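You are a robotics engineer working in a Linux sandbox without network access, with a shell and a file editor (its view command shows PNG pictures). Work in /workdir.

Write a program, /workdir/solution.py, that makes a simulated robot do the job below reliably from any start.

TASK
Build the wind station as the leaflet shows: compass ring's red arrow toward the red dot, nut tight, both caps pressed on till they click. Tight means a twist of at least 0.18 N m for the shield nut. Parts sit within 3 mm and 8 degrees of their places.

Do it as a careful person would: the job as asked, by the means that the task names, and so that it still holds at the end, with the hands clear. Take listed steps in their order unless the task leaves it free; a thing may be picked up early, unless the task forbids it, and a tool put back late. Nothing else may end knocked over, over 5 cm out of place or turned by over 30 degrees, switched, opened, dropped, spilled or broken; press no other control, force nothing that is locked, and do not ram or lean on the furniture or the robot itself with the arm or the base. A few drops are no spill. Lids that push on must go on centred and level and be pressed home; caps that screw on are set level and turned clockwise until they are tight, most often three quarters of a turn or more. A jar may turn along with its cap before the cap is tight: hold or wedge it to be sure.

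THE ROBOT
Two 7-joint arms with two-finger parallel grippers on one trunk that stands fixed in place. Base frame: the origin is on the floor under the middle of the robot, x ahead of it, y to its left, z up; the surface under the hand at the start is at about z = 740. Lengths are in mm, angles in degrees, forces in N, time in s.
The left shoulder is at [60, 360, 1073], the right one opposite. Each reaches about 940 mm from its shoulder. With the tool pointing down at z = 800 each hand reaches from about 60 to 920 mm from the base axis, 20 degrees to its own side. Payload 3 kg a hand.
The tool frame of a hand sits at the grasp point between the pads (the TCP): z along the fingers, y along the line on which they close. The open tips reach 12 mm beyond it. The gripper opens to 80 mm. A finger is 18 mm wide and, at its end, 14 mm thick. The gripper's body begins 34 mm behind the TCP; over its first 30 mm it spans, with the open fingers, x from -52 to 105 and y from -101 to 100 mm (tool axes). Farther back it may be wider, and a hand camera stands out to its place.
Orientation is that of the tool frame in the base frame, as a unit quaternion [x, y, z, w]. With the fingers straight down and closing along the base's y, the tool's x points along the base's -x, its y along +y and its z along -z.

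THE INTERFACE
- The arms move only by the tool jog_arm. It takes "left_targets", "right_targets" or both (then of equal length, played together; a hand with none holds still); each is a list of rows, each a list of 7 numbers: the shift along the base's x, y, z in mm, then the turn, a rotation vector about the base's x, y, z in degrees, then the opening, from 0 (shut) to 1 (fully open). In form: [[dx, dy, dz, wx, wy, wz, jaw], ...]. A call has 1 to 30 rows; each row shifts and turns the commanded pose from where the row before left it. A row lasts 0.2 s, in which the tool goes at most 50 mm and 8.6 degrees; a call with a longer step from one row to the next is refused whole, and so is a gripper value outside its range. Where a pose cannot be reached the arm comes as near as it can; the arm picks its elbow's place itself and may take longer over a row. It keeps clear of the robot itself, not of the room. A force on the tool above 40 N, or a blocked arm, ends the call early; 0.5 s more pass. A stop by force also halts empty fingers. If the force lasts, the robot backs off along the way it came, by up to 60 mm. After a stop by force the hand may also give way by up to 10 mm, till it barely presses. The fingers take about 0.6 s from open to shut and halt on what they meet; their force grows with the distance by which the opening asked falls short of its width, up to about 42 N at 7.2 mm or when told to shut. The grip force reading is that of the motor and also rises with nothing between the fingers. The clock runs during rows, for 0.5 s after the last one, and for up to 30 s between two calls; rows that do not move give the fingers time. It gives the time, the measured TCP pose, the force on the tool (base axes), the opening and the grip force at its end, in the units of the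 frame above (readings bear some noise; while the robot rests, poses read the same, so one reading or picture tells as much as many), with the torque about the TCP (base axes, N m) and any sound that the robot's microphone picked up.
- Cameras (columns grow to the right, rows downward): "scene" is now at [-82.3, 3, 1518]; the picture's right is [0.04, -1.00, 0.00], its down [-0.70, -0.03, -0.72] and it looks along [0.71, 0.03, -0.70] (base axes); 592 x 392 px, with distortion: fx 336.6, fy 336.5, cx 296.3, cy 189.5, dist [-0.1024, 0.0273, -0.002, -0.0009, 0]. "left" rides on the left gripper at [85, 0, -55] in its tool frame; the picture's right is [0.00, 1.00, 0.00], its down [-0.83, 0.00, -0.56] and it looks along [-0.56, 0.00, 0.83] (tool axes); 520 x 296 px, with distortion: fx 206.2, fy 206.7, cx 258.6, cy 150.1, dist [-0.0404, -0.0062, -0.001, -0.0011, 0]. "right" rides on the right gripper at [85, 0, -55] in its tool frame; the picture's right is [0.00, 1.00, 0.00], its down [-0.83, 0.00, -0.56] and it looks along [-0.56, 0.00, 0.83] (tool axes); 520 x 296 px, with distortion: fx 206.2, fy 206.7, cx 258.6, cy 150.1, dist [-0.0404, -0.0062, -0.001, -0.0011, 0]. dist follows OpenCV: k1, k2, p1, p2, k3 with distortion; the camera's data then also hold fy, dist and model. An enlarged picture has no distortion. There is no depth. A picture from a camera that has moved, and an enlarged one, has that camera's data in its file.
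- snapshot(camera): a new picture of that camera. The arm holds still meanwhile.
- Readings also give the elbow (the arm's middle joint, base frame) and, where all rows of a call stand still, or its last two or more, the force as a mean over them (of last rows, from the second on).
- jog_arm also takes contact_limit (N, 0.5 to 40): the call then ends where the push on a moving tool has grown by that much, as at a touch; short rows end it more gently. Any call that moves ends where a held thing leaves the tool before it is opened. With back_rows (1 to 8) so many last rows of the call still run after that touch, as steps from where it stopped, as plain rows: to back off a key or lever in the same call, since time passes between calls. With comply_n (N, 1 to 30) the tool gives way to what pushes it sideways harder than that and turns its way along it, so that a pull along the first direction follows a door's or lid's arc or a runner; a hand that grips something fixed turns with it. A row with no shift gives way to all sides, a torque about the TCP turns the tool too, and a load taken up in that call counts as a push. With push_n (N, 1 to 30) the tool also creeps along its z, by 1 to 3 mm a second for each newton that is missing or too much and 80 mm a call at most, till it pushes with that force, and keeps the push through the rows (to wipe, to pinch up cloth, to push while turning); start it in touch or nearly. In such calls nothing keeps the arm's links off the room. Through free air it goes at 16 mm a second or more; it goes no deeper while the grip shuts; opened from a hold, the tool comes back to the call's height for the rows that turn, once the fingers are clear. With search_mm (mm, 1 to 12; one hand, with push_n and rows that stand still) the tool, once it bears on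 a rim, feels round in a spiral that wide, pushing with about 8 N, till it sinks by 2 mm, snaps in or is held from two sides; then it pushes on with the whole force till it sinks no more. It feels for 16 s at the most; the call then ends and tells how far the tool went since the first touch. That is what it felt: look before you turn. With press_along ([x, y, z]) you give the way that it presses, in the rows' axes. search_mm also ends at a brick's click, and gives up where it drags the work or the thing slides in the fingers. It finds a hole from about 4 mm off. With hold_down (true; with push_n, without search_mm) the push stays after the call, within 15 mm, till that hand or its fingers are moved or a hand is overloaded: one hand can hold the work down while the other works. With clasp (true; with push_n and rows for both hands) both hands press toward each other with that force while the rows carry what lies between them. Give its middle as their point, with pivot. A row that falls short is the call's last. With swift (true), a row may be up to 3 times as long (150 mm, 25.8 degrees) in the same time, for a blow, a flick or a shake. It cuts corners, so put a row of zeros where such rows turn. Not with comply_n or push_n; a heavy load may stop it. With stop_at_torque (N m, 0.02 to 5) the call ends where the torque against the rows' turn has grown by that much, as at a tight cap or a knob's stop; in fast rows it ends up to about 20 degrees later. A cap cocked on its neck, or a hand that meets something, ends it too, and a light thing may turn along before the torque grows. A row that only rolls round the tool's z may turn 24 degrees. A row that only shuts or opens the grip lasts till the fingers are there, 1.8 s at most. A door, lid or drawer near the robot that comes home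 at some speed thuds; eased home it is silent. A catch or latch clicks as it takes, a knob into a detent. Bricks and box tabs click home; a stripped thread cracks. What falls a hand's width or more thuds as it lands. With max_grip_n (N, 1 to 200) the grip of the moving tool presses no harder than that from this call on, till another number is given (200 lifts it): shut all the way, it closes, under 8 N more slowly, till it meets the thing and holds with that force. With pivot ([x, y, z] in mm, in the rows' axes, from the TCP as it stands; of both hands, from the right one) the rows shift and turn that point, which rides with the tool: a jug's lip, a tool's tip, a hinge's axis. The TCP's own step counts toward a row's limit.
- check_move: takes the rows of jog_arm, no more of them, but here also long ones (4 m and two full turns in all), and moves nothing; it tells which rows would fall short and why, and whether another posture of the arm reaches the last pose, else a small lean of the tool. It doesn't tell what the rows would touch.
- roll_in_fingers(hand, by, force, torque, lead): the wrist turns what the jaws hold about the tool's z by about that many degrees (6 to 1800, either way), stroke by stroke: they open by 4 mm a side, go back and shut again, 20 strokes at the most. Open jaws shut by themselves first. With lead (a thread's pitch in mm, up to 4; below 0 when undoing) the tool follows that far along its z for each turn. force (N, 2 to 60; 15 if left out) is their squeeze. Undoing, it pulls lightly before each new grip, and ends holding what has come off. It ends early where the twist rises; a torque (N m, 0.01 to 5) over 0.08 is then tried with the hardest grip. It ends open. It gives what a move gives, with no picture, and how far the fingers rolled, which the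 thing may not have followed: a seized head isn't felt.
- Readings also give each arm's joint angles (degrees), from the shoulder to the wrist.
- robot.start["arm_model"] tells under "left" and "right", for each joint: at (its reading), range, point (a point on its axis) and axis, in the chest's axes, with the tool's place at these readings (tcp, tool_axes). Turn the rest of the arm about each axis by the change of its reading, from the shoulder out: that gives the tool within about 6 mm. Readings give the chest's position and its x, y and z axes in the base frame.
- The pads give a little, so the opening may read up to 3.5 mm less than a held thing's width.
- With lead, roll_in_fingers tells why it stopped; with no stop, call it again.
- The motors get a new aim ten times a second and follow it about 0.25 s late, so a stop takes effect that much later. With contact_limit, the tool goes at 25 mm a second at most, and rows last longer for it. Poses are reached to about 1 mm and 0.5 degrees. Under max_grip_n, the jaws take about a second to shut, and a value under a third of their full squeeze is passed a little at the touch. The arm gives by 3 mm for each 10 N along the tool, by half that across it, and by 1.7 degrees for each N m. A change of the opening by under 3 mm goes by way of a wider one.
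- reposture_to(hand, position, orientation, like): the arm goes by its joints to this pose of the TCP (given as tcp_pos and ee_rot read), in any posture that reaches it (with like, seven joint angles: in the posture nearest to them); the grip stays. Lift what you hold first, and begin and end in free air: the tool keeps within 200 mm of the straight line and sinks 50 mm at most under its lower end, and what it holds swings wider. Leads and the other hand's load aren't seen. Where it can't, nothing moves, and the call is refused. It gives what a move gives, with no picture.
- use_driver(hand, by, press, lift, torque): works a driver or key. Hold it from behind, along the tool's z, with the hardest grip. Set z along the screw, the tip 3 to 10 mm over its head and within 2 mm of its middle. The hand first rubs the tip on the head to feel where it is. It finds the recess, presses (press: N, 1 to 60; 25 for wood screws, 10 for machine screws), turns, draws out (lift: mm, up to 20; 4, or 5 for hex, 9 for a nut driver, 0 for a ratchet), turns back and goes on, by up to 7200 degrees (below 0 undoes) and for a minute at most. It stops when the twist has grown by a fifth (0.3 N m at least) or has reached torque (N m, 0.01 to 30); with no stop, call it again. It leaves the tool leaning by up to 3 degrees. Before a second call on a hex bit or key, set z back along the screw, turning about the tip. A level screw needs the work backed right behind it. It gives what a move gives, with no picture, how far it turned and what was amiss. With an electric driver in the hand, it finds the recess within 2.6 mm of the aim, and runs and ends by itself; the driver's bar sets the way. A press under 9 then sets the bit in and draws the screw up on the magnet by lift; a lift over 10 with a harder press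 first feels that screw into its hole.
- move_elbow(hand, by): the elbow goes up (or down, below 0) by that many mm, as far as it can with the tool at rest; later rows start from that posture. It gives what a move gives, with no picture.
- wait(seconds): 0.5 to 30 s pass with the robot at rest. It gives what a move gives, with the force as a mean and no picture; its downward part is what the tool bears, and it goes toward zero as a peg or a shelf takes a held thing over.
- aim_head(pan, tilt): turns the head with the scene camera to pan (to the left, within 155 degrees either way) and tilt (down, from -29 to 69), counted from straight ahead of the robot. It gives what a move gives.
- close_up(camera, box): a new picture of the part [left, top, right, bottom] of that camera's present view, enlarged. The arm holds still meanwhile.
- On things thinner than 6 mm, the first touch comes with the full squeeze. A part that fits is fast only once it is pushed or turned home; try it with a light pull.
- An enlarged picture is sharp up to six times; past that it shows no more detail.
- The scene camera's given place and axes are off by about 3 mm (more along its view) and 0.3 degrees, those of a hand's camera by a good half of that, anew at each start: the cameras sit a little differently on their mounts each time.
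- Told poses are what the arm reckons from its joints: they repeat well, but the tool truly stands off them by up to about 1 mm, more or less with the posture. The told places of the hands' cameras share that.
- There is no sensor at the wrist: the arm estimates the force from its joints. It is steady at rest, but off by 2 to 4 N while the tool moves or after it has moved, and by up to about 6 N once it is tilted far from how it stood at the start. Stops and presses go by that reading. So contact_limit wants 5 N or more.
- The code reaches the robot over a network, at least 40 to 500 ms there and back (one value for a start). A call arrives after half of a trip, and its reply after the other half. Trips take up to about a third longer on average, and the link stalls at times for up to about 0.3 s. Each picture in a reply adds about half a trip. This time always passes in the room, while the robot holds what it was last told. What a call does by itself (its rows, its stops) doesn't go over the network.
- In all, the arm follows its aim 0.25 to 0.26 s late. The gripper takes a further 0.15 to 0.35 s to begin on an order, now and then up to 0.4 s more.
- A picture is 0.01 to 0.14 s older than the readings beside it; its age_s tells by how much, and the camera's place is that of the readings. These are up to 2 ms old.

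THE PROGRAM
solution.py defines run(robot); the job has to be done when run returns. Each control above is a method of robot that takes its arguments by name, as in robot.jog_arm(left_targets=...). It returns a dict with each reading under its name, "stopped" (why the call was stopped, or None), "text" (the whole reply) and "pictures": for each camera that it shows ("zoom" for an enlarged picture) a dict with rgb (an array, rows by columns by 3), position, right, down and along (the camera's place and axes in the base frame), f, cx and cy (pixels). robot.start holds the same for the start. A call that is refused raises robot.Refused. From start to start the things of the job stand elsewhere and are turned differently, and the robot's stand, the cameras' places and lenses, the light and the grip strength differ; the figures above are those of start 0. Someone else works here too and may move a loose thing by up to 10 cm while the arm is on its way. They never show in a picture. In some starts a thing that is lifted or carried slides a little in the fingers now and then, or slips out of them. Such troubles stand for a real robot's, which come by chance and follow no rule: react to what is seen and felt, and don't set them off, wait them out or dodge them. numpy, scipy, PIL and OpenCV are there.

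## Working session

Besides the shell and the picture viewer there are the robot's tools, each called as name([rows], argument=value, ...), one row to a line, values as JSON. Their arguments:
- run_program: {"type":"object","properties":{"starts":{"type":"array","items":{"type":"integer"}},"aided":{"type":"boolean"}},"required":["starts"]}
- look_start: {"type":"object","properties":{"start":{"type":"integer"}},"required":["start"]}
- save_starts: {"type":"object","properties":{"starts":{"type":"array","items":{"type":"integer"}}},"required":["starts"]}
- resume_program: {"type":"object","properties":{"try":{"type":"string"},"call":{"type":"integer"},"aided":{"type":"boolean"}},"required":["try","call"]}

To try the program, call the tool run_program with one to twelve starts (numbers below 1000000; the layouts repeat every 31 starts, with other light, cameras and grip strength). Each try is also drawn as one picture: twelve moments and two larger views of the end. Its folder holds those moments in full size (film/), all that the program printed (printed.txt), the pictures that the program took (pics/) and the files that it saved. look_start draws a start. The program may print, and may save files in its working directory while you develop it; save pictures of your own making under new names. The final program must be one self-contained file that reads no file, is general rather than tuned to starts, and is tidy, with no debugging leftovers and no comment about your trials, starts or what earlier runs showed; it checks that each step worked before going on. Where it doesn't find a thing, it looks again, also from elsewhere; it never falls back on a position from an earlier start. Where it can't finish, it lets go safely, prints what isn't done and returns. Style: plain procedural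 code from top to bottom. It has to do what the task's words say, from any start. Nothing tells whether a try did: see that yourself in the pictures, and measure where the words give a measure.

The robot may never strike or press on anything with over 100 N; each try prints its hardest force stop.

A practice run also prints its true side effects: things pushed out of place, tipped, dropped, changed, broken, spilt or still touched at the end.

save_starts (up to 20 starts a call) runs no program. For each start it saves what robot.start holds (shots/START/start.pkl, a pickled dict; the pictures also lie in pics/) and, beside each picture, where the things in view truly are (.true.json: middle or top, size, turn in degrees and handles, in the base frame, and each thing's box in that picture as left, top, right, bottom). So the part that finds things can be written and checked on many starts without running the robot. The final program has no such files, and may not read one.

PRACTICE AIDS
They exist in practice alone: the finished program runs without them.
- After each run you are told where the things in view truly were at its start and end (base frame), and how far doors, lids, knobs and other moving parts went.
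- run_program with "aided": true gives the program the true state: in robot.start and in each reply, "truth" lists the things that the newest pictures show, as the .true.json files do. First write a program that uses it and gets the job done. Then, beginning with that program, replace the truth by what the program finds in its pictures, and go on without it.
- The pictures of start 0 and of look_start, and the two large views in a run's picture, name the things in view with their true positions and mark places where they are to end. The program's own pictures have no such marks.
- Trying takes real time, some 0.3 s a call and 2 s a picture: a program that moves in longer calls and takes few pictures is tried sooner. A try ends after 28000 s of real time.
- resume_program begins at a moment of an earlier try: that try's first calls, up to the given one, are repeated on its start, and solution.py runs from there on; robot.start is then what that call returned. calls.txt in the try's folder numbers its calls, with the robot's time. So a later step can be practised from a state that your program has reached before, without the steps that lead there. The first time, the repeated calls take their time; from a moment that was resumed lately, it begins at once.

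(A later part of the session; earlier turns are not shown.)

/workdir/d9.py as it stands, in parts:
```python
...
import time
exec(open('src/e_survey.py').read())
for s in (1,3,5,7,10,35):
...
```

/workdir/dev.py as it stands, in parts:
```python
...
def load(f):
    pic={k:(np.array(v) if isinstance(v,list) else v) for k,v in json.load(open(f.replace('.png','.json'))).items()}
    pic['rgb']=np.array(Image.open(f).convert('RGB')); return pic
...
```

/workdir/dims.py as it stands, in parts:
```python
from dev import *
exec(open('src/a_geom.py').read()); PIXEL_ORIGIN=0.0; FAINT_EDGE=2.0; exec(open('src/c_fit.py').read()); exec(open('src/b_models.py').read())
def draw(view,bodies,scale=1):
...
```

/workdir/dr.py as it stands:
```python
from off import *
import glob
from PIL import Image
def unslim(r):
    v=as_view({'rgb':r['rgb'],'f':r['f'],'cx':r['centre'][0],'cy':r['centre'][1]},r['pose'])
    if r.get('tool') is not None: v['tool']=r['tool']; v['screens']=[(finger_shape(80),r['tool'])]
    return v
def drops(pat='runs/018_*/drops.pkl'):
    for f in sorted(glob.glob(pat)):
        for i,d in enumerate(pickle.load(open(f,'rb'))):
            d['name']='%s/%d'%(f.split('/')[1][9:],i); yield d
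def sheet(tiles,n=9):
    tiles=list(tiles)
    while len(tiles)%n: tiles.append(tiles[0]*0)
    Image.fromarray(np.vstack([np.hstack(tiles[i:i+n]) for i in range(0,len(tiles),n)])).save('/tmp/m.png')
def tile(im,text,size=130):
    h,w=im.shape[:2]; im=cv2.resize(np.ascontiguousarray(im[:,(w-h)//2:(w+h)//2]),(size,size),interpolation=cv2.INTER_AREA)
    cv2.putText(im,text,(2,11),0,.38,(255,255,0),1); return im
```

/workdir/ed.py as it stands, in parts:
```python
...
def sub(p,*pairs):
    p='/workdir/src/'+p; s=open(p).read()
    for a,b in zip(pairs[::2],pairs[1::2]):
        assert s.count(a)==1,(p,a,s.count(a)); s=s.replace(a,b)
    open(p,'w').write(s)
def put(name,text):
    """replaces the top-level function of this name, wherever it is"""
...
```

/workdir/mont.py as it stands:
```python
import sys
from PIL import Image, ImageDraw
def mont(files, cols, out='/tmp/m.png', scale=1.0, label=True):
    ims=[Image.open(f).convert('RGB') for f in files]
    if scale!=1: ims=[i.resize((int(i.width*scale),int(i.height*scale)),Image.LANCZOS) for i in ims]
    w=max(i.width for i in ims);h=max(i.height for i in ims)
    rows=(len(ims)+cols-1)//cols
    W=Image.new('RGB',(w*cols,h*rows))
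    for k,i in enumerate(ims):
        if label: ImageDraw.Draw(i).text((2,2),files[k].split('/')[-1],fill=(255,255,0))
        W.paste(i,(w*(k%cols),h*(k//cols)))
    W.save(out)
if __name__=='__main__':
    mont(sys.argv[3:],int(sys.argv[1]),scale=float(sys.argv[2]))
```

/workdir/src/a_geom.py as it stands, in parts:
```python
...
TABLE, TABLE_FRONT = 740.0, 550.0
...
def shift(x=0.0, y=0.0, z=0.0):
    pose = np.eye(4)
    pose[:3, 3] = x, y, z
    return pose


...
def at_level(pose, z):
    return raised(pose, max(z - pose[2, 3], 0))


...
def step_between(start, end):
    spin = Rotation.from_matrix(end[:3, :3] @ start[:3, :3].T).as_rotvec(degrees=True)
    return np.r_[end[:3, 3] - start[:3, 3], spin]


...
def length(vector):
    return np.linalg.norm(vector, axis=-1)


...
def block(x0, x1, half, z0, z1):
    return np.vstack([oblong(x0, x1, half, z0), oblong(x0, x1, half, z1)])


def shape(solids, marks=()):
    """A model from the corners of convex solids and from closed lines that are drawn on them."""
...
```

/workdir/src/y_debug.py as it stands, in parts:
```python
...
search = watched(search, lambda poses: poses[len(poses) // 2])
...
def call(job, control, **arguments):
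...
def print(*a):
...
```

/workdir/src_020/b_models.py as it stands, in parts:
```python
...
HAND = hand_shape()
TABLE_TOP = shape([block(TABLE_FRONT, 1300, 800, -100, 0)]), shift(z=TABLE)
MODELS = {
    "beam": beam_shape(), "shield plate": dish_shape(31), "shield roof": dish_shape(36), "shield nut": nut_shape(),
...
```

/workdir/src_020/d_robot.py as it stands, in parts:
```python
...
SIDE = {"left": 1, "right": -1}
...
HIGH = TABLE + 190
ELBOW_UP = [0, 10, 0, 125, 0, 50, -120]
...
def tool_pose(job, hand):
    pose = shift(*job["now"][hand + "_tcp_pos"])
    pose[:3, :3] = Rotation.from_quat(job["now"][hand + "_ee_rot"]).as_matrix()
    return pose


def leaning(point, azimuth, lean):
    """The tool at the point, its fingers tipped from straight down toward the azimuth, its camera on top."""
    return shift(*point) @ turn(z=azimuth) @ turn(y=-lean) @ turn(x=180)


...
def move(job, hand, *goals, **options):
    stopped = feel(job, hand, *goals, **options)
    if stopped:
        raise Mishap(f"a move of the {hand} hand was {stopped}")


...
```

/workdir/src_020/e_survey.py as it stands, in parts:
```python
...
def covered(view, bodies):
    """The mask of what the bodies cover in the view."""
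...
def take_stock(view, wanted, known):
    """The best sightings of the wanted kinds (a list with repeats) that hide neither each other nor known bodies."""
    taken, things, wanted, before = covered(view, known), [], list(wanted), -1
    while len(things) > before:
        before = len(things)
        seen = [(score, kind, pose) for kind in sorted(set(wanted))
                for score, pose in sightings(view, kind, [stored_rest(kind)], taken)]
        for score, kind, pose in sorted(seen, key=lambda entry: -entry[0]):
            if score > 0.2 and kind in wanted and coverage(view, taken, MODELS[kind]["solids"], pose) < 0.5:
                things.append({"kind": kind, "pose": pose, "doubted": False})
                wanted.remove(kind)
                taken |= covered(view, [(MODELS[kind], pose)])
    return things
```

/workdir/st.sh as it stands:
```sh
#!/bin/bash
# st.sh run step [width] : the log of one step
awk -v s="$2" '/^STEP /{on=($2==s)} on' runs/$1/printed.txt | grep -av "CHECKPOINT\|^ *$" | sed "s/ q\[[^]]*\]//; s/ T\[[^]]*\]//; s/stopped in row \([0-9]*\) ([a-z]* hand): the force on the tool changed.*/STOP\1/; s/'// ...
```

```bash
cd /workdir && awk '/^STEP /{on=($2==12)} on' runs/025_start100/printed.txt | grep -a " l jog\| l rep" | sed 's/F\[.*q\[/q[/' | cut -c1-110 | head -40; for d in runs/025_start* runs/020_start*; do echo $d $(grep -ac "out of reach" $d/printed.txt) $(grep -ac " rep " $d/printed.txt); done
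```

```text
  671.2 l jog [648.9, 46.6, 815.0] q[30, 37, -1, 115, 9, 6, -189]  
  675.6 l jog [646.9, 45.8, 764.9] q[29, 44, 0, 113, 8, 1, -189] {'contact_limit': 9} 
  676.8 l jog [646.9, 45.8, 764.9] q[29, 44, 0, 113, 8, 1, -189]  
  678.5 l jog [646.8, 45.8, 791.0] q[29, 40, 0, 114, 7, 3, -188]  
  682.2 l jog [700.4, 74.3, 890.2] q[25, 70, -4, 31, 3, 106, -181]  
  683.2 l jog [700.5, 74.3, 889.9] q[25, 70, -4, 32, 3, 106, -181]  
  684.5 l jog [700.5, 74.2, 889.9] q[25, 70, -4, 32, 3, 106, -181]  
  687.7 l jog [698.4, 75.1, 930.9] q[25, 68, -2, 29, 1, 110, -180] {'max_grip_n': 200} 
  691.6 l jog [481.9, 499.5, 979.1] q[6, -11, -24, 145, -6, 45, -124]  
  728.3 l jog [485.8, 148.9, 909.9] q[159, -8, -126, 159, 26, -20, -203]  
  730.2 l jog [606.1, 212.2, 909.9] q[159, -18, -142, 143, 16, -11, -210]  
  731.5 l jog [588.7, 180.5, 911.2] q[165, -16, -144, 145, 18, -12, -208]  
  741.8 l jog [588.9, 179.6, 908.6] q[163, -17, -142, 144, 19, -12, -208]  
  744.1 l jog [588.1, 178.2, 904.5] q[164, -18, -143, 144, 19, -13, -209] {'contact_limit': 9} 
  745.2 l jog [588.1, 176.6, 899.9] q[163, -19, -142, 144, 18, -13, -209] {'contact_limit': 9} 
  746.1 l jog [587.3, 175.2, 895.9] q[164, -19, -143, 144, 18, -13, -209]  
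  747.0 l jog [587.5, 174.4, 890.8] q[164, -20, -142, 144, 18, -14, -209]  
  747.8 l jog [587.6, 172.1, 887.1] q[164, -21, -143, 144, 18, -15, -209]  
  751.1 l jog [586.9, 172.4, 929.9] q[156, -14, -135, 145, 16, -8, -206] {'max_grip_n': 200} 
  754.9 l jog [479.5, 500.6, 980.2] q[28, -15, -47, 145, -15, 46, -118]  
  781.0 l jog [484.9, 148.9, 910.1] q[157, -7, -126, 160, 22, -19, -201]  
  782.9 l jog [606.0, 212.7, 910.5] q[157, -18, -140, 143, 14, -10, -210]  
  788.7 l jog [567.6, 138.7, 909.1] q[165, -18, -138, 145, 23, -16, -210]  stopped in row 7 (left hand): the a
  791.1 l jog [567.5, 138.5, 929.8] q[162, -14, -134, 146, 23, -12, -208] {'max_grip_n': 200} 
  794.8 l jog [480.3, 499.9, 980.5] q[28, -15, -47, 145, -15, 47, -117]  
  819.8 l jog [484.9, 148.0, 910.2] q[81, 10, -63, 158, -35, -21, -148]  
  821.7 l jog [606.3, 211.7, 910.1] q[28, 22, -28, 127, -91, -22, -104]  
  824.2 l jog [508.2, 14.7, 910.5] q[74, 19, -45, 138, -55, -10, -114]  
  835.5 l jog [596.0, 98.9, 806.0] q[16, 32, 4, 127, -40, -1, -146]  
  839.9 l jog [595.9, 98.4, 755.3] q[24, 40, -4, 123, -41, -7, -142] {'contact_limit': 9} 
  841.2 l jog [595.9, 98.5, 755.2] q[24, 40, -4, 123, -41, -7, -142]  
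  842.8 l jog [596.3, 98.8, 781.1] q[20, 36, 0, 125, -42, -4, -143]  
  845.3 l jog [785.9, 114.6, 879.0] q[1, 45, 20, 90, -26, 28, -161]  
  847.5 l jog [832.3, 101.2, 875.4] q[4, 55, 20, 73, -25, 35, -164]  
  849.9 l jog [833.0, 101.0, 865.4] q[4, 56, 20, 73, -26, 33, -163] {'contact_limit': 9} 
  851.0 l jog [832.3, 102.3, 864.6] q[4, 56, 20, 74, -26, 33, -163]  
  852.1 l jog [833.1, 101.8, 865.2] q[4, 56, 20, 73, -26, 33, -164]  
  853.1 l jog [833.2, 101.9, 865.4] q[4, 56, 20, 73, -26, 33, -164]  
  857.0 l jog [832.7, 101.7, 821.0] q[5, 60, 18, 72, -27, 30, -163] {'contact_limit': 8} 
  859.0 l jog [832.3, 101.6, 841.8] q[4, 58, 19, 73, -27, 31, -163]  
runs/025_start100 12 5
runs/025_start101 2 3
runs/025_start102 0 1
runs/025_start103 4 7
runs/025_start104 3 5
runs/025_start93 2 2
runs/025_start94 23 2
runs/025_start95 1 3
runs/025_start96 8 5
runs/025_start97 0 2
runs/025_start98 6 5
runs/025_start99 2 2
runs/020_start63 0 1
runs/020_start65 0 3
runs/020_start66 0 1
runs/020_start69 0 2
```

```bash
cd /workdir && for s in 94 96 98 103 104 101 93 99; do echo == $s; grep -a -B1 "out of reach" runs/025_start$s/printed.txt | grep -av "^--" | sed 's/F\[.*q\[/q[/; s/.*as far as the arm can//; s/, /,/g' | paste - - | cut -c1-190 | awk 'NR<=4 || NR%6==0'; done
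```

```text
== 94
 1247.0 l jog [734.1,73.2,890.1] q[17,74,24,26,-22,102,-176]  	: row 15 (row 15: the arm is stretched; short by 1.0 mm and 4.0 degrees)
 1253.0 l jog [733.1,74.5,923.3] q[17,71,23,26,-21,104,-176] {'max_grip_n': 200} 	: row 4 (row 4: the arm is stretched; short by 7.0 mm and 0.0 degrees)
 1652.0 l jog [721.8,83.5,1008.4] q[0,78,22,25,51,115,-116]  	: row 15 (row 15: the arm is stretched; short by 20.0 mm and 0.0 degrees)
 2086.5 l jog [712.9,-158.8,875.2] q[48,76,-14,29,-12,69,-32]  	: row 19 (row 19: the arm is stretched; short by 30.0 mm and 3.0 degrees)
 2089.9 l jog [712.7,-159.9,873.5] q[48,78,-15,26,-11,70,-32] {'contact_limit': 9} 	: row 1 (row 1: the arm is stretched; short by 4.0 mm and 0.0 degrees)
 2148.5 l jog [711.1,-160.7,872.4] q[47,78,-13,26,-13,70,-31] {'contact_limit': 9} 	: row 1 (row 1: the arm is stretched; short by 4.0 mm and 0.0 degrees)
 2203.4 l jog [713.2,-159.6,872.4] q[48,76,-16,30,-10,68,-32]  	: row 2 (row 2: the arm is stretched; short by 10.0 mm and 1.0 degrees)
== 96
  939.1 l jog [616.4,227.5,909.7] q[162,-18,-146,142,19,-11,-210]  	: row 4 (row 4: joint 1,7 at its end (1 is at the shoulder); short by 34.0 mm and 1.0 degrees)
  940.0 l jog [612.4,219.5,910.2] q[164,-17,-147,142,20,-11,-209]  	: row 1 (row 1: joint 1,7 at its end (1 is at the shoulder); short by 30.0 mm and 1.0 degrees)
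  952.4 l jog [612.7,219.5,909.2] q[163,-17,-146,142,20,-11,-208]  	: row 1 (row 1: joint 1,7 at its end (1 is at the shoulder); short by 10.0 mm and 6.0 degrees)
  955.5 l jog [612.4,217.5,906.7] q[164,-18,-146,142,21,-10,-208] {'contact_limit': 9} 	: row 3 (row 3: joint 1,7 at its end (1 is at the shoulder); short by 5.0 mm and 2.0 degrees)
  957.0 l jog [611.4,217.2,902.7] q[165,-18,-147,142,22,-12,-207]  	: row 1 (row 1: joint 1,7 at its end (1 is at the shoulder); short by 23.0 mm and 7.0 degrees)
== 98
  160.6 r jog [676.6,-97.1,889.5] q[17,73,21,28,-18,116,-176]  	: row 15 (row 15: the arm is stretched; short by 1.0 mm and 4.0 degrees)
  257.2 r jog [772.2,49.2,874.9] q[164,-99,-88,77,-121,64,-137]  	: row 5 (row 5: joint 1,2 at its end (1 is at the shoulder); short by 8.0 mm and 1.0 degrees)
  260.2 r jog [770.1,50.7,871.3] q[164,-99,-89,78,-121,63,-137] {'contact_limit': 9} 	: row 3 (row 3: joint 1,2 at its end (1 is at the shoulder); short by 5.0 mm and 0.0 degrees)
  261.3 r jog [769.5,50.9,869.8] q[164,-99,-89,78,-121,63,-137]  	: row 1 (row 1: joint 1,2 at its end (1 is at the shoulder); short by 33.0 mm and 1.0 degrees)
  263.4 r jog [768.5,52.0,867.9] q[164,-99,-89,78,-121,63,-137]  	: row 1 (row 1: joint 1,2 at its end (1 is at the shoulder); short by 32.0 mm and 1.0 degrees)
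== 103
  336.2 r jog [641.1,103.7,799.3] q[164,-99,-96,92,-120,69,-87]  	: row 19 (row 19: joint 1,2 at its end (1 is at the shoulder); short by 15.0 mm and 4.0 degrees)
  337.1 r jog [640.8,104.8,798.8] q[164,-99,-96,92,-120,69,-87] {'contact_limit': 6} 	: row 1 (row 1: joint 1,2 at its end (1 is at the shoulder); short by 3.0 mm and 1.0 degrees)
  338.0 r jog [639.9,104.4,799.0] q[164,-99,-96,92,-120,68,-87] {'contact_limit': 6} 	: row 1 (row 1: joint 1,2 at its end (1 is at the shoulder); short by 3.0 mm and 1.0 degrees)
 1077.4 l jog [630.3,-21.1,889.3] q[33,69,2,33,-2,109,-179]  	: row 12 (row 12: the arm is stretched; short by 0.0 mm and 7.0 degrees)
== 104
  641.3 r jog [620.6,36.4,890.1] q[28,67,19,37,-15,107,-175]  	: row 13 (row 13: the arm is stretched; short by 0.0 mm and 5.0 degrees)
  959.6 l jog [549.9,462.0,910.1] q[164,-9,-164,152,47,-19,-209]  	: row 6 (row 6: joint 1,3,7 at its end (1 is at the shoulder); short by 32.0 mm and 0.0 degrees)
  967.2 l jog [548.5,461.8,918.3] q[164,-8,-164,152,46,-18,-209]  	: row 1 (row 1: joint 1,3,7 at its end (1 is at the shoulder); short by 11.0 mm and 1.0 degrees)
== 101
  718.0 r jog [754.6,-165.4,890.4] q[8,72,26,30,-23,103,-175]  	: row 14 (row 14: the arm is stretched; short by 0.0 mm and 8.0 degrees)
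 1502.7 r jog [722.5,-161.4,1008.8] q[-2,77,6,22,62,124,-116]  	: row 11 (row 11: the arm is stretched; short by 8.0 mm and 1.0 degrees)
== 93
  182.6 r jog [823.7,-306.6,889.8] q[-1,72,17,28,-16,92,-177]  	: row 11 (row 11: the arm is stretched; short by 0.0 mm and 8.0 degrees)
  612.1 r jog [663.5,-187.8,890.2] q[20,72,-12,31,9,125,-183]  	: row 27 (row 27: the arm is stretched; short by 0.0 mm and 6.0 degrees)
== 99
  943.4 r jog [736.1,-145.8,890.2] q[10,73,26,28,-22,107,-175]  	: row 15 (row 15: the arm is stretched; short by 1.0 mm and 3.0 degrees)
  949.3 r jog [733.2,-146.2,922.8] q[12,71,21,26,-18,110,-176] {'max_grip_n': 200} 	: row 4 (row 4: the arm is stretched; short by 7.0 mm and 0.0 degrees)
```

```bash
cd /workdir && ./st.sh 025_start100 14 150 | grep -av "STOCK\|stops so far\|0.00 \[\|wai\|max_grip" | sed -n '9,60p'
```

```text
920.7 r [735.7,-212.7,890.0] F[1.1,2.0,-0.1] w17.4 g40  
>> right hand out of reach,approached as far as the arm can: row 19 (row 19: the arm is stretched; short by 1.0 mm and 8.0 degrees)
921.7 r [735.6,-212.5,890.1] F[1.3,2.3,0.6] w34.4 g0  
923.0 r [735.6,-212.5,890.1] F[1.0,2.4,0.6] w0.0 g31  
Trouble with the vane hub: INJ
930.1 r [479.7,-500.0,980.2] F[-0.3,1.2,0.4] w14.1 g0  
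936.7 l [759.6,102.2,910.1] F[1.3,0.9,-0.9] w79.9 g0  
FIT 113 rotor hub 0.78 [830.51 102.68 812.62 | y165.0 p0.0 r0.0] d=[-1.1,0.2,0.0,0.0,0.0,-0.0] none
SPOTS vane hub [[590.0,-242.0]]
959.7 l [480.0,499.9,979.7] F[2.2,1.6,-0.4] w79.9 g0  
963.9 r [483.0,-265.4,909.9] F[-0.5,-0.8,1.3] w79.9 g0  
966.6 r [536.8,-141.7,910.0] F[-1.1,-1.8,-0.1] w79.9 g0  
969.0 r [584.9,-356.7,910.3] F[-1.3,-0.5,1.0] w79.9 g0  
LOCATE vane hub [590.0,-242.0,754.0] ([591.35 -253.56 749.38 | y-21.9 p-0.2 r-90.1],90)
LIFT vane hub right w 17.9 [] lean 0 [618.33 -254.74 755.46 | y158.1 p0.2 r-179.9]
989.6 r [618.7,-255.3,800.8] F[0.6,1.4,0.2] w27.4 g0  
991.3 r [618.5,-255.3,800.9] F[0.6,0.6,0.0] w27.4 g0  
FIT 120 vane hub 0.70 [590.80 -253.93 749.11 | y-21.9 p-0.2 r-90.1] d=[-0.5,-0.4,-0.3,0.0,0.0,0.0] none
PLAN right vane hub [617.78 -255.11 755.19 | y158.1 p0.2 r-179.9] w 17.9 grip [25.50 -6.00 8.95 | y180.0 p0.0 r90.0]
994.5 r [618.3,-254.8,755.1] F[-0.6,-0.4,0.6] w27.4 g0 {cl9} 
995.7 r [617.7,-254.9,755.1] F[-0.2,0.1,0.9] w17.8 g40  
999.0 r [617.8,-255.4,810.2] F[0.5,0.1,0.0] w17.8 g40 {cl12} 
FIT 121 vane hub 0.85 [24.71 -9.09 6.28 | y179.7 p0.7 r89.8] d=[-0.6,0.0,0.8,-0.1,-0.6,-0.5] none
HANDOVER vane hub right [24.76 -9.02 6.67 | y179.7 p0.6 r89.9]
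1008.3 r [617.1,-255.0,999.7] F[-0.8,-0.5,0.3] w17.8 g40  
1012.6 r [685.0,-13.1,1010.1] F[-2.1,0.9,5.3] w17.8 g40  
1019.3 l [641.0,152.2,964.5] F[0.6,2.5,-2.2] w79.9 g0  
1020.7 l [641.0,61.8,964.8] F[3.0,3.3,-2.4] w79.9 g0  
FIT 122 vane hub 0.82 [-18.50 2.18 93.93 | y-18.3 p-29.2 r-170.9] d=[-1.7,1.0,1.4,0.6,-0.4,-0.7] none
1022.8 l [652.5,45.0,971.1] F[2.1,2.7,-3.2] w79.9 g0  
PLAN left vane hub [676.61 11.07 988.58 | y-168.1 p-43.3 r-57.4] w 18.7 grip [0.35 -0.09 31.97 | y-15.0 p-30.0 r180.0]
1026.3 l [676.8,11.5,988.1] F[2.7,3.9,-2.1] w32.6 g0 {cl9} 
1027.5 l [676.8,11.6,988.1] F[2.3,3.6,-2.2] w18.1 g40  
1031.6 r [650.9,-152.2,984.4] F[-1.2,1.3,4.2] w26.6 g0  
1035.6 r [480.2,-500.2,980.5] F[-0.9,1.1,-0.2] w26.6 g0  
1040.7 l [640.7,196.4,996.2] F[-0.1,1.1,-0.1] w0.0 g28  stopped in row 22 (left hand): the held thing left the tool; the commanded 
>> heard: thud
Trouble with the vane hub: a move of the left hand was stopped in row 22 (left hand): the held thing left the tool; the commanded pose is now the meas
1048.0 l [479.4,500.2,979.8] F[2.1,3.7,-1.0] w14.1 g0  
1055.4 l [760.4,102.6,909.7] F[0.8,1.9,0.4] w79.9 g0  
FIT 123 rotor hub 0.77 [830.55 102.67 812.62 | y165.0 p0.0 r0.0] d=[-0.1,0.2,0.0,0.0,0.0,-0.1] none
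SPOTS vane hub [[722.0,122.0]]
1075.6 l [618.0,159.6,909.3] F[3.3,2.3,-0.2] w79.9 g0  
1077.5 l [730.8,235.9,910.0] F[1.1,2.0,-0.3] w79.9 g0  
1080.0 l [656.5,28.8,909.7] F[-0.9,2.8,-1.4] w79.9 g0  
LOCATE vane hub [722.0,122.0,754.0] ([725.30 123.36 764.09 | y61.6 p-0.9 r-179.2],179)
LIFT vane hub left w 16.7 [] lean 1 [713.17 100.98 760.71 | y-118.4 p0.9 r179.2]
1102.9 l [708.3,93.6,841.9] F[1.9,-0.1,-1.2] w26.3 g0  
1104.7 l [713.4,100.1,805.1] F[1.5,0.2,-3.0] w26.3 g0  
FIT 130 vane hub 0.52 [725.12 122.62 764.01 | y61.6 p-0.9 r-179.2] d=[-0.2,-0.7,-0.1,0.0,0.0,0.0] none
PLAN left vane hub [712.99 100.24 760.64 | y-118.4 p0.9 r179.2] w 16.7 grip [-25.50 0.00 3.00 | y180.0 p0.0 r0.0]
1108.0 l [713.4,100.4,759.7] F[1.8,0.1,-0.6] w26.3 g0 {cl9} 
```

```bash
cd /workdir && awk '/^STEP /{on=($2==6)} on' runs/025_start98/printed.txt | grep -a " r jog\| r rep\|HANDOVER\|LAID" | sed 's/F\[.*q\[/q[/; s/, /,/g' | cut -c1-80 | sed -n '8,30p'; echo;  awk '/^STEP /{on=($2==8)} on' runs/025_start103/printed.txt | grep -a " r jog\| r rep\|HANDOVER\|LAID\|LOCATE\|LIFT\|Trouble" | sed 's/F\[.*q\[/q[/; s/, /,/g' | cut -c1-110 | sed -n '8,36p'; ./st.sh 025_start100 14 150 | grep -av "STOCK\|stops so far\|0.00 \[\|wai\|max_grip" | sed -n '61,80p'
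```

```text
  275.1 r rep [479.7,-500.1,980.1] q[-17,-10,-2,145,0,45,-128] {'hand': 'right',
  331.6 r jog [725.5,113.2,815.9] q[30,58,6,80,-15,8,-170]  
  336.1 r jog [725.6,112.8,766.4] q[30,65,5,76,-16,6,-169] {'contact_limit': 9} 
  337.6 r jog [725.6,112.8,766.1] q[30,65,5,76,-16,6,-169]  
  339.4 r jog [726.0,112.7,792.2] q[30,61,6,78,-17,7,-169]  
  341.9 r jog [785.0,-43.1,893.0] q[26,45,-4,92,-11,11,-160]  
  344.4 r jog [831.4,-30.6,889.6] q[25,54,-3,76,-8,18,-164]  
  346.8 r jog [831.5,-30.6,880.1] q[25,54,-3,76,-8,16,-163] {'contact_limit': 9}
  349.8 r jog [831.3,-30.4,859.4] q[25,57,-3,75,-9,15,-163] {'contact_limit': 8}
  361.4 r jog [830.4,-30.2,827.2] q[25,61,-4,73,-10,12,-160] {'push_n': 6,'press
  363.4 r jog [830.0,-29.9,848.7] q[25,58,-3,75,-11,14,-160]  
  365.9 r jog [830.6,-30.1,874.0] q[25,55,-3,76,-11,15,-161]  

Trouble with setting on the nut: INJ
  246.7 r jog [591.0,-338.2,930.3] q[-22,39,31,89,-13,102,-169] {'max_grip_n': 200} 
  249.8 r jog [479.6,-500.6,979.8] q[-37,-11,19,145,5,45,-132]  
LOCATE shield nut [818.0,614.0,754.0] None
  302.2 r jog [531.8,-337.8,909.7] q[92,-26,-101,146,-113,14,-91]  
  304.2 r jog [607.0,-224.1,910.1] q[120,-37,-110,133,-103,30,-93]  
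  306.8 r jog [617.4,-443.8,910.2] q[100,-35,-118,132,-96,12,-122]  
LOCATE shield nut [642.0,-332.0,754.0] ('[660.55 -337.25 745.20 | y66.4 p-32.4 r-25.8]',41)
LIFT shield nut right w 29.5 ['left','right'] lean 11 [648.54 -342.73 757.06 | y-151.7 p10.4 r-177.1]
  320.4 r jog [640.6,-345.0,801.2] q[129,-45,-132,121,-65,30,16]  
  323.6 r jog [648.3,-342.5,757.8] q[134,-51,-137,117,-70,28,19] {'contact_limit': 9} 
  324.9 r jog [648.2,-342.4,757.7] q[134,-51,-137,117,-70,28,19]  
  328.1 r jog [639.7,-344.5,811.3] q[128,-44,-131,122,-63,30,15] {'contact_limit': 12} 
  336.2 r jog [641.1,103.7,799.3] q[164,-99,-96,92,-120,69,-87]  
  337.1 r jog [640.8,104.8,798.8] q[164,-99,-96,92,-120,69,-87] {'contact_limit': 6} 
  338.0 r jog [639.9,104.4,799.0] q[164,-99,-96,92,-120,68,-87] {'contact_limit': 6} 
  340.1 r jog [640.1,105.1,820.4] q[164,-94,-97,92,-116,68,-87]  
  341.8 r jog [639.7,104.6,845.5] q[164,-89,-98,93,-111,67,-86]  
LAID [640. 240. 748.]
  346.1 r jog [479.5,-499.4,978.8] q[72,-82,-75,138,-73,94,-79]  
  349.5 r rep [480.5,-500.2,980.3] q[-17,-10,-2,145,0,45,-128] {'hand': 'right','position': [480.0,-500.0,980.
LOCATE shield nut [640.0,240.0,748.0] None
Trouble with setting on the nut: the shield nut does not lie as it was set down
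LOCATE shield nut [630.0,116.0,754.0] ('[632.99 112.99 742.55 | y-130.1 p-16.0 r9.6]',19)
LIFT shield nut left w 29.5 ['left','right'] lean 4 [634.33 121.97 756.99 | y81.3 p3.6 r179.9]
LAID [640. 200. 748.]
LOCATE shield nut [640.0,200.0,748.0] ('[640.16 199.61 740.09 | y71.4 p-0.7 r-0.0]',1)
  462.3 r jog [640.2,200.0,809.9] q[38,57,6,81,-20,13,-163]  
  466.9 r jog [639.6,201.0,759.8] q[38,64,5,76,-21,10,-162] {'contact_limit': 9} 
1109.1 l [712.5,100.2,761.1] F[2.5,0.6,-0.6] w26.3 g0  
1110.4 l [712.5,100.3,761.1] F[2.5,0.9,-0.7] w16.6 g40  
1113.6 l [712.9,99.4,815.2] F[2.3,0.3,-0.5] w16.6 g40 {cl12} 
FIT 131 vane hub 0.52 [-26.17 -0.11 -2.72 | y-179.5 p-0.6 r-0.5] d=[-0.6,0.2,0.1,0.4,0.5,0.5] none
HANDOVER vane hub left [-26.23 -0.28 -2.47 | y-179.4 p-0.5 r-0.7]
1120.8 l [713.1,99.7,1000.1] F[1.2,2.2,-0.7] w16.6 g40  
1124.7 l [692.9,42.7,989.8] F[3.0,3.2,-3.0] w0.0 g30  stopped in row 17 (left hand): the held thing left the tool; the commanded 
>> heard: thud
Trouble with the vane hub: a move of the left hand was stopped in row 17 (left hand): the held thing left the tool; the commanded pose is now the meas
1132.6 l [479.5,500.1,980.2] F[2.7,1.8,-1.4] w14.1 g0  
1140.0 l [760.6,101.8,909.4] F[0.7,3.5,-0.5] w79.5 g0  
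FIT 132 rotor hub 0.80 [830.55 103.08 812.62 | y-75.1 p0.0 r0.0] d=[-0.1,-0.0,0.0,0.0,0.0,-0.1] none
SPOTS vane hub [[608.0,-390.0]]
1162.9 l [479.5,499.8,980.0] F[1.3,1.6,-1.9] w79.5 g0  
1166.5 r [498.3,-384.1,910.3] F[-0.4,-1.5,0.8] w79.5 g0  
1168.7 r [583.8,-277.9,909.9] F[-1.1,0.1,1.1] w79.5 g0  
1171.1 r [572.2,-498.0,910.6] F[-1.4,-1.7,-0.1] w79.5 g0  
LOCATE vane hub [608.0,-390.0,754.0] ([614.30 -393.39 740.25 | y-130.1 p0.4 r0.3],0)
1186.6 r [612.9,-394.8,815.2] F[1.2,1.3,-0.4] w79.5 g0  
FIT 139 vane hub 0.81 [613.80 -393.85 740.00 | y-130.1 p0.4 r0.3] d=[-0.5,-0.5,-0.2,0.0,0.0,-2.0] none
```

```bash
cd /workdir && ./st.sh 025_start100 20 150 | grep -a "LOCATE\|LIFT\|FIT.*tail\|Trouble\|LAID\|HANDOVER\|SPOTS\|PLAN" | sed -n '1,60p'
```

```text
FIT 214 tail 0.86 [835.11 -281.62 770.24 | y-92.9 p2.7 r0.0] d=[0.3,-0.1,-0.1,-0.0,0.0,-1.9] none
PLAN right tail [835.11 -281.66 785.97 | y-92.9 p-15.0 r-180.0] w 12.8 grip [-0.71 0.00 15.71 | y0.0 p-17.7 r180.0]
Trouble with the tail: INJ
SPOTS scoop [[896.0,20.0]]
LOCATE scoop [896.0,20.0,754.0] ([900.39 2.93 749.33 | y160.4 p-42.1 r66.3],73)
SPOTS tail [[826.0,-216.0]]
LOCATE tail [826.0,-216.0,754.0] ([838.85 -219.76 753.21 | y164.1 p-31.9 r174.3],148)
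FIT 223 tail 0.00 [838.85 -219.76 753.21 | y164.1 p-31.9 r174.3] d=[12.8,-3.8,-0.8,-22.7,-146.9,-13.2] none
FIT 224 tail 0.00 [838.85 -219.76 753.21 | y164.1 p-31.9 r174.3] d=[12.8,-3.8,-0.8,-22.7,-146.9,-13.2] none
FIT 225 tail 0.00 [838.85 -219.76 753.21 | y164.1 p-31.9 r174.3] d=[12.8,-3.8,-0.8,-22.7,-146.9,-13.2] none
LIFT tail right w 3.0 [] lean 28 [782.53 -202.14 775.36 | y158.5 p27.9 r174.5]
FIT 226 tail 0.31 [838.33 -221.22 753.24 | y164.1 p-31.9 r174.3] d=[-0.5,-1.5,0.0,0.0,0.0,0.0] none
Trouble with the tail: the tail is not where it was
SPOTS scoop [[896.0,20.0]]
LOCATE scoop [896.0,20.0,754.0] ([900.35 2.97 749.22 | y160.0 p-42.5 r67.0],73)
SPOTS tail [[826.0,-216.0]]
LOCATE tail [826.0,-216.0,754.0] ([838.69 -220.05 753.66 | y163.9 p-31.2 r173.9],148)
FIT 235 tail 0.00 [838.69 -220.05 753.66 | y163.9 p-31.2 r173.9] d=[12.7,-4.1,-0.3,-23.1,-147.5,-13.7] none
FIT 236 tail 0.00 [838.69 -220.05 753.66 | y163.9 p-31.2 r173.9] d=[12.7,-4.1,-0.3,-23.1,-147.5,-13.7] none
FIT 237 tail 0.00 [838.69 -220.05 753.66 | y163.9 p-31.2 r173.9] d=[12.7,-4.1,-0.3,-23.1,-147.5,-13.7] none
LIFT tail right w 3.0 [] lean 29 [782.24 -202.15 775.13 | y157.9 p28.5 r174.1]
FIT 238 tail 0.31 [837.97 -221.01 753.65 | y163.9 p-31.2 r173.9] d=[-0.7,-1.0,-0.0,0.0,0.0,0.0] none
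Trouble with the tail: the tail is not where it was
SPOTS scoop [[896.0,20.0]]
LOCATE scoop [896.0,20.0,754.0] ([900.47 2.89 749.22 | y159.8 p-42.2 r67.1],73)
SPOTS tail [[826.0,-216.0]]
LOCATE tail [826.0,-216.0,754.0] ([838.66 -219.70 753.97 | y164.3 p-31.4 r173.7],148)
FIT 247 tail 0.00 [838.66 -219.70 753.97 | y164.3 p-31.4 r173.7] d=[12.7,-3.7,-0.0,-22.7,-147.4,-13.8] none
FIT 248 tail 0.00 [838.66 -219.70 753.97 | y164.3 p-31.4 r173.7] d=[12.7,-3.7,-0.0,-22.7,-147.4,-13.8] none
FIT 249 tail 0.00 [838.66 -219.70 753.97 | y164.3 p-31.4 r173.7] d=[12.7,-3.7,-0.0,-22.7,-147.4,-13.8] none
LIFT tail right w 3.0 [] lean 29 [782.17 -202.09 775.60 | y-21.9 p-28.3 r-173.9]
FIT 250 tail 0.46 [838.55 -220.15 753.96 | y164.3 p-31.4 r173.7] d=[-0.1,-0.5,-0.0,0.0,0.0,0.0] none
PLAN right tail [782.06 -202.54 775.59 | y-21.9 p-28.3 r-173.9] w 3.0 grip [61.76 0.28 12.45 | y-180.0 p60.0 r0.0]
FIT 251 tail 0.83 [41.68 0.26 49.91 | y-179.4 p59.4 r0.6] d=[0.8,2.3,0.4,-0.4,0.8,0.0] none
LAID [640. 120. 766.]
LOCATE tail [640.0,120.0,766.0] None
FIT 252 tail 0.00 [0.00 0.00 -500.00 | y0.0 p0.0 r0.0] d=[-640.0,-120.0,-1266.2,0.0,0.0,0.0] none
FIT 253 tail 0.00 [0.00 0.00 -500.00 | y0.0 p0.0 r0.0] d=[-640.0,-120.0,-1266.2,0.0,0.0,0.0] none
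FIT 254 tail 0.00 [0.00 0.00 -500.00 | y0.0 p0.0 r0.0] d=[-640.0,-120.0,-1266.2,0.0,0.0,0.0] none
Trouble with the tail: the tail does not lie as it was set down
```

```bash
cd /workdir/runs/025_start100 && python3 ../../mont.py 3 1 f223.jpg f226.jpg f250.jpg f251.jpg f252.jpg f254.jpg
```

```text
(no output)
```

View /tmp/m.png

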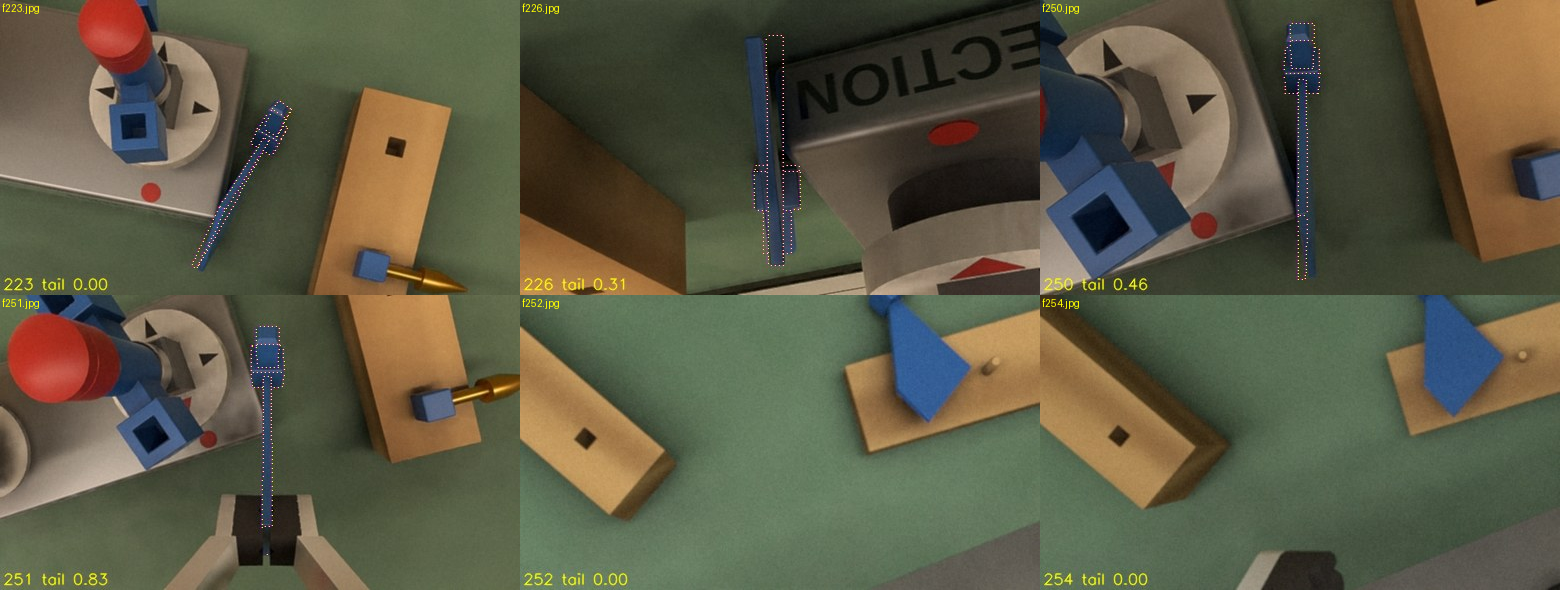

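```bash
cd /workdir && cp -r src src_025 && cat ed.py && python3 - <<'E'
import json,glob
for f in sorted(glob.glob('shots/*/pics/*scene*.true.json'))[:3]+sorted(glob.glob('shots/*/*.true.json'))[:3]:
    d=json.load(open(f))
    for t in (d if isinstance(d,list) else d.get('things',d.values())):
        s=json.dumps(t)
        if 'table' in s or 'bench' in s or 'desk' in s: print(f,s[:300])
E
cat d33.py | head -50; cat d28.py | head -40
```

```text
import re
def sub(p,*pairs):
    p='/workdir/src/'+p; s=open(p).read()
    for a,b in zip(pairs[::2],pairs[1::2]):
        assert s.count(a)==1,(p,a,s.count(a)); s=s.replace(a,b)
    open(p,'w').write(s)
def put(name,text):
    """replaces the top-level function of this name, wherever it is"""
    import glob
    for p in sorted(glob.glob('/workdir/src/[a-x]_*.py')):
        s=open(p).read(); m=re.search(r'^def %s\(.*?(?=^\n\n\S|\Z)'%name,s,re.S|re.M)
        if m:
            t=text.strip('\n')+'\n' if text.strip() else ''
            open(p,'w').write(re.sub(r'\n{4,}','\n\n\n',s[:m.start()]+t+s[m.end():])); return
    raise KeyError(name)
from d30 import *
def rests(kind):
    m=MODELS[kind]; H=[ConvexHull(s) for s in m['solids']]
    com=sum(h.volume*s.mean(0) for h,s in zip(H,m['solids']))/sum(h.volume for h in H)
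    if kind=='scoop': com=np.array([28,-4,4.])
    rng=np.random.default_rng(0); out=[]; C=m['corners']-com
    for _ in range(150):
        u=rng.normal(size=3); u/=length(u)
        for it in range(400):
            c=C[(C@u).argmin()]; g=c-(c@u)*u; u=u+g/max(length(g),1e-6)*(0.02 if it<300 else 0.003); u/=length(u)
        per=LOOKS[kind][1]
        key=lambda v:(v[2],) if per==0 or kind=='compass ring' else (v[2],np.hypot(*v[:2])*np.cos(np.radians(bearing_of(v)*360/per)),np.hypot(*v[:2])*np.sin(np.radians(bearing_of(v)*360/per)))
        for o in out:
            if length(np.subtract(key(o[0]),key(u)))<.15: o[1]+=1; break
        else: out.append([u,1])
    R=[]
    for u,n in out:
        p=inverse(toward(u)); p=shift(*-carried(p,m['middle'])[:2],TABLE-lowest([(m,p)]))@p; R.append((p,n/150))
    return R
L=pickle.load(open('located.pkl','rb'))
def test(a):
    kind,rest,pr=a; known=[x for x in L if x[0]=='33/0'][0][3]; o=[]; t=time.time()
    for yaw in range(10,360,72):
        job,hand,part,seat=state('33/0',kind,shift(690,0,0)@turn(z=yaw)@rest,[k for k in known if k[0] in('beam',)])
        o.append(plan_it(job,hand,part,seat).replace('lean','L').replace(' > ','>').replace('pass ','P').replace('lay down','DOWN'))
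    return '%s t%.0f p%.2f %.0fs: '%(kind,tilt_of(rest),pr,(time.time()-t)/5)+'; '.join(o)
if __name__=='__main__':
    D=[(k,p,pr) for k in KIT if len(sys.argv)<2 or k in sys.argv[1:] for p,pr in rests(k) if tilt_of(p)>5 and pr>0.015]
    for r in mp.Pool(2).imap(test,D,1): print(r,flush=True)
import os; os.environ['OMP_NUM_THREADS']='1'; os.environ['OPENBLAS_NUM_THREADS']='1'
from dr import *
import sys,multiprocessing as mp
cv2.setNumThreads(1)
def one(d):
    job=ck('018_start'+d['name'].split('/')[0],'end'); k=d['kind']
    job['beam']={'kind':'beam','pose':d['known'][0][1]}; job['things']=[{'kind':a,'pose':p,'doubted':False} for a,p in d['known'][1:]]; job['mounted']=[]
    true=np.array(d['true']['centre']); t=time.time()
    spots=odd_spots(job,joined([unslim(r) for r in d['head']]),k) if d['head'] else []
    i=[j for j,s in enumerate(spots) if length((s-true)[:2])<28]
    spot=spots[i[0]] if i else true
    V=[unslim(r) for r in d['views']]; V=[tinted(v,balanced(v)) for v in V]
    p=locate(job,k,V,spot)
    im=V[0]['rgb'].astype(np.uint8)
    if p is not None:
        for u,w in outline(V[0],visible_edges(MODELS[k],p,V[0]))[1].round().astype(int): cv2.circle(im,(int(u),int(w)),1,(255,0,255),-1)
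    bad=p is None or min(abs(tilt_of(p)-d['true']['tilt']),abs(180-tilt_of(p)-d['true']['tilt']) if k=='bearing' else 999)>4
    return '%s %s spot%s t%s/%d%s'%(d['name'],k[-5:],'%d:%.0f'%(i[0],length((spot-true)[:2])) if i else ' NONE%s'%true[:2].astype(int).tolist(),None if p is None else round(tilt_of(p)),d['true']['tilt'],' BAD'*int(bad)),tile(im,d['name'],160) if bad else None,(d['name'],k,None if bad else p,d['known'])
if __name__=='__main__':
    D=sorted([d for d in drops() if d['true'] and (len(sys.argv)<2 or any(a in d['kind'] or a==d['name'] for a in sys.argv[1:]))],key=lambda d:d['kind'])
    R=mp.Pool(2).map(one,D,1)
    print('; '.join(r[0] for r in R)); T=[r[1] for r in R if r[1] is not None]
    if T: sheet(T,8)
    if len(sys.argv)<2: pickle.dump([r[2] for r in R],open('located.pkl','wb'))
```

```bash
cd /workdir && python3 - <<'E'
from ed import *
sub('b_models.py','TABLE_TOP = shape([block(TABLE_FRONT, 1300, 800, -100, 0)]), shift(z=TABLE)',
 'TABLE_TOP = shape([block(TABLE_FRONT, 1300, 800, -100, 0)]), shift(z=TABLE)\nWORKSPACE = shape([block(TABLE_FRONT + 8, 1150, 610, 0, 30)]), shift(z=TABLE)')
sub('e_survey.py','''    taken, things, wanted, before = covered(view, known), [], list(wanted), -1
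''','''    taken, things, wanted, before = covered(view, known) | 1 - covered(view, [WORKSPACE]), [], list(wanted), -1
''')
put('park','''
def elbow_strayed(job, hand, by):
    return np.abs(np.subtract(job["now"][hand + "_joint angles"], ELBOW_UP))[[0, 2]].max() > by


def park(job, hand):
    """Takes the hand out of the way, and brings its elbow back up if it has strayed."""
    rest = leaning([480, 500 * SIDE[hand], HIGH + 50], 70 * SIDE[hand], 0)
    if length(step_between(job["aim"][hand], rest)) > 5:
        move(job, hand, at_level(job["aim"][hand], HIGH), rest, stride=48)
        if np.abs(np.subtract(job["now"][hand + "_joint angles"], ELBOW_UP))[:6].max() > 70:
            call(job, "reposture_to", hand=hand, position=rest[:3, 3].tolist(), like=ELBOW_UP,
                 orientation=Rotation.from_matrix(rest[:3, :3]).as_quat().tolist())
            job["aim"][hand] = tool_pose(job, hand)
''')
E
python3 - <<'E'
import re,glob,numpy as np
# joint 1 / 3 statistics in plain runs, and the parked postures
for pat in ('runs/020*','runs/017*'):
  for d in sorted(glob.glob('/workdir/'+pat)):
    Q=[];Pk=[]
    for l in open(d+'/printed.txt',errors='ignore'):
        m=re.search(r' ([lr]) jog \[([^\]]*)\].* q\[([^\]]*)\]',l)
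        if m:
            p=np.array(eval(m[2]));q=np.array(eval(m[3]));Q.append(q)
            if abs(p[0]-480)<3 and abs(abs(p[1])-500)<3: Pk.append(int(np.abs(q[[0,2]]).max()))
    Q=np.array(Q);print(d[-11:],np.abs(Q[:,[0,2,4]]).max(0),(np.abs(Q[:,[0,2]]).max(1)>90).sum(),sorted(Pk)[-6:])
E
```

```text
020_start63 [76 58 65] 0 [26, 34, 35, 57, 60, 76]
020_start65 [165 151 104] 13 [56, 59, 60, 77, 77, 79]
020_start66 [71 53 70] 0 [44, 45, 52, 59, 70, 71]
020_start69 [79 61 65] 0 [42, 50, 50, 57, 76, 79]
017_start10 [74 57 75] 0 [36, 37, 53, 57, 66, 74]
017_start11 [66 48 76] 0 [34, 42, 51, 51, 58, 66]
/017_start2 [79 61 82] 0 [32, 38, 45, 54, 74, 79]
017_start31 [68 50 75] 0 [19, 50, 56, 61, 62, 68]
017_start32 [67 49 80] 0 [15, 67, 67]
017_start34 [76 58 68] 0 [26, 27, 34, 55, 61, 76]
017_start35 [70 52 86] 0 [40, 44, 52, 52, 60, 70]
/017_start5 [75 57 70] 0 [41, 49, 54, 58, 70, 75]
/017_start6 [ 76  58 113] 0 [38, 42, 45, 70, 72, 76]
/017_start7 [65 46 77] 0 [35, 35, 36, 46, 61, 65]
/017_start8 [ 67  58 110] 0 [36, 37, 47, 56, 58, 67]
/017_start9 [76 58 70] 0 [13, 36, 42, 61, 63, 76]
```

```bash
cd /workdir && grep -a " [lr] jog\| [lr] rep\|^STEP\|Trouble" runs/020_start65/printed.txt | sed 's/F\[.*q\[/q[/; s/, /,/g' | cut -c1-75 | awk '/STEP/{s=$0} {a[NR]=$0} /q\[1[0-9][0-9]/{if(!f){print s; for(i=NR-5;i<NR;i++)print a[i]}; f=1; print}' | head -24; grep -a " r jog\| r rep\|^STEP" runs/020_start69/printed.txt | sed 's/F\[.*q\[/q[/; s/, /,/g' | cut -c1-75 | grep -a -B3 -A2 " rep " | head -20
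```

```text
STEP 13 mount ['left','rotor hub']
  686.4 l jog [636.4,112.3,782.6] q[47,43,-22,105,2,39,-72]  
  687.6 l jog [636.4,112.8,782.1] q[46,43,-22,105,1,39,-72]  stopped in row
Trouble with the rotor hub: a move of the left hand was stopped in row 1 (l
  692.7 l jog [636.6,112.5,929.8] q[50,27,-26,106,-3,54,-73] {'max_grip_n':
  695.8 l jog [479.9,500.2,980.1] q[29,-15,-47,145,-15,47,-117]  
  723.9 l jog [530.4,175.3,910.6] q[165,-11,-137,153,30,-18,-208]  
  726.6 l jog [645.9,246.2,909.6] q[164,-20,-151,137,16,-8,-210]  
  732.6 l jog [565.1,41.5,910.2] q[142,-44,-110,128,-102,35,-99]  
  746.0 l jog [636.0,111.2,805.6] q[159,-59,-123,101,-70,69,-36]  
  751.5 l jog [636.4,111.9,756.0] q[159,-66,-124,98,-76,68,-34] {'contact_l
  753.1 l jog [636.4,111.9,756.1] q[159,-66,-124,98,-76,68,-34]  
  755.1 l jog [636.2,112.2,782.1] q[158,-64,-121,100,-74,70,-34]  
  759.2 l jog [759.4,124.0,880.2] q[149,-70,-110,89,-80,61,-140]  
  762.5 l jog [804.7,111.0,877.4] q[158,-75,-110,74,-78,63,-146]  
  766.2 l jog [805.6,111.3,867.0] q[158,-76,-111,73,-79,62,-146] {'contact_
  770.0 l jog [805.4,111.0,829.3] q[159,-79,-113,72,-80,60,-146] {'contact_
  772.4 l jog [805.9,111.0,851.9] q[158,-77,-112,73,-79,61,-146]  
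  774.6 l jog [805.5,110.9,876.7] q[158,-75,-110,74,-78,63,-146]  
STEP 26 let_go []
 1051.9 r jog [827.6,-250.1,942.2] q[-22,50,41,79,-37,50,-64] {'max_grip_n'
 1054.6 r jog [480.7,-500.0,980.0] q[-76,-19,57,144,21,48,-144]  
 1057.1 r rep [480.1,-500.0,979.8] q[-18,-10,-1,145,0,45,-128] {'hand': 'ri
```

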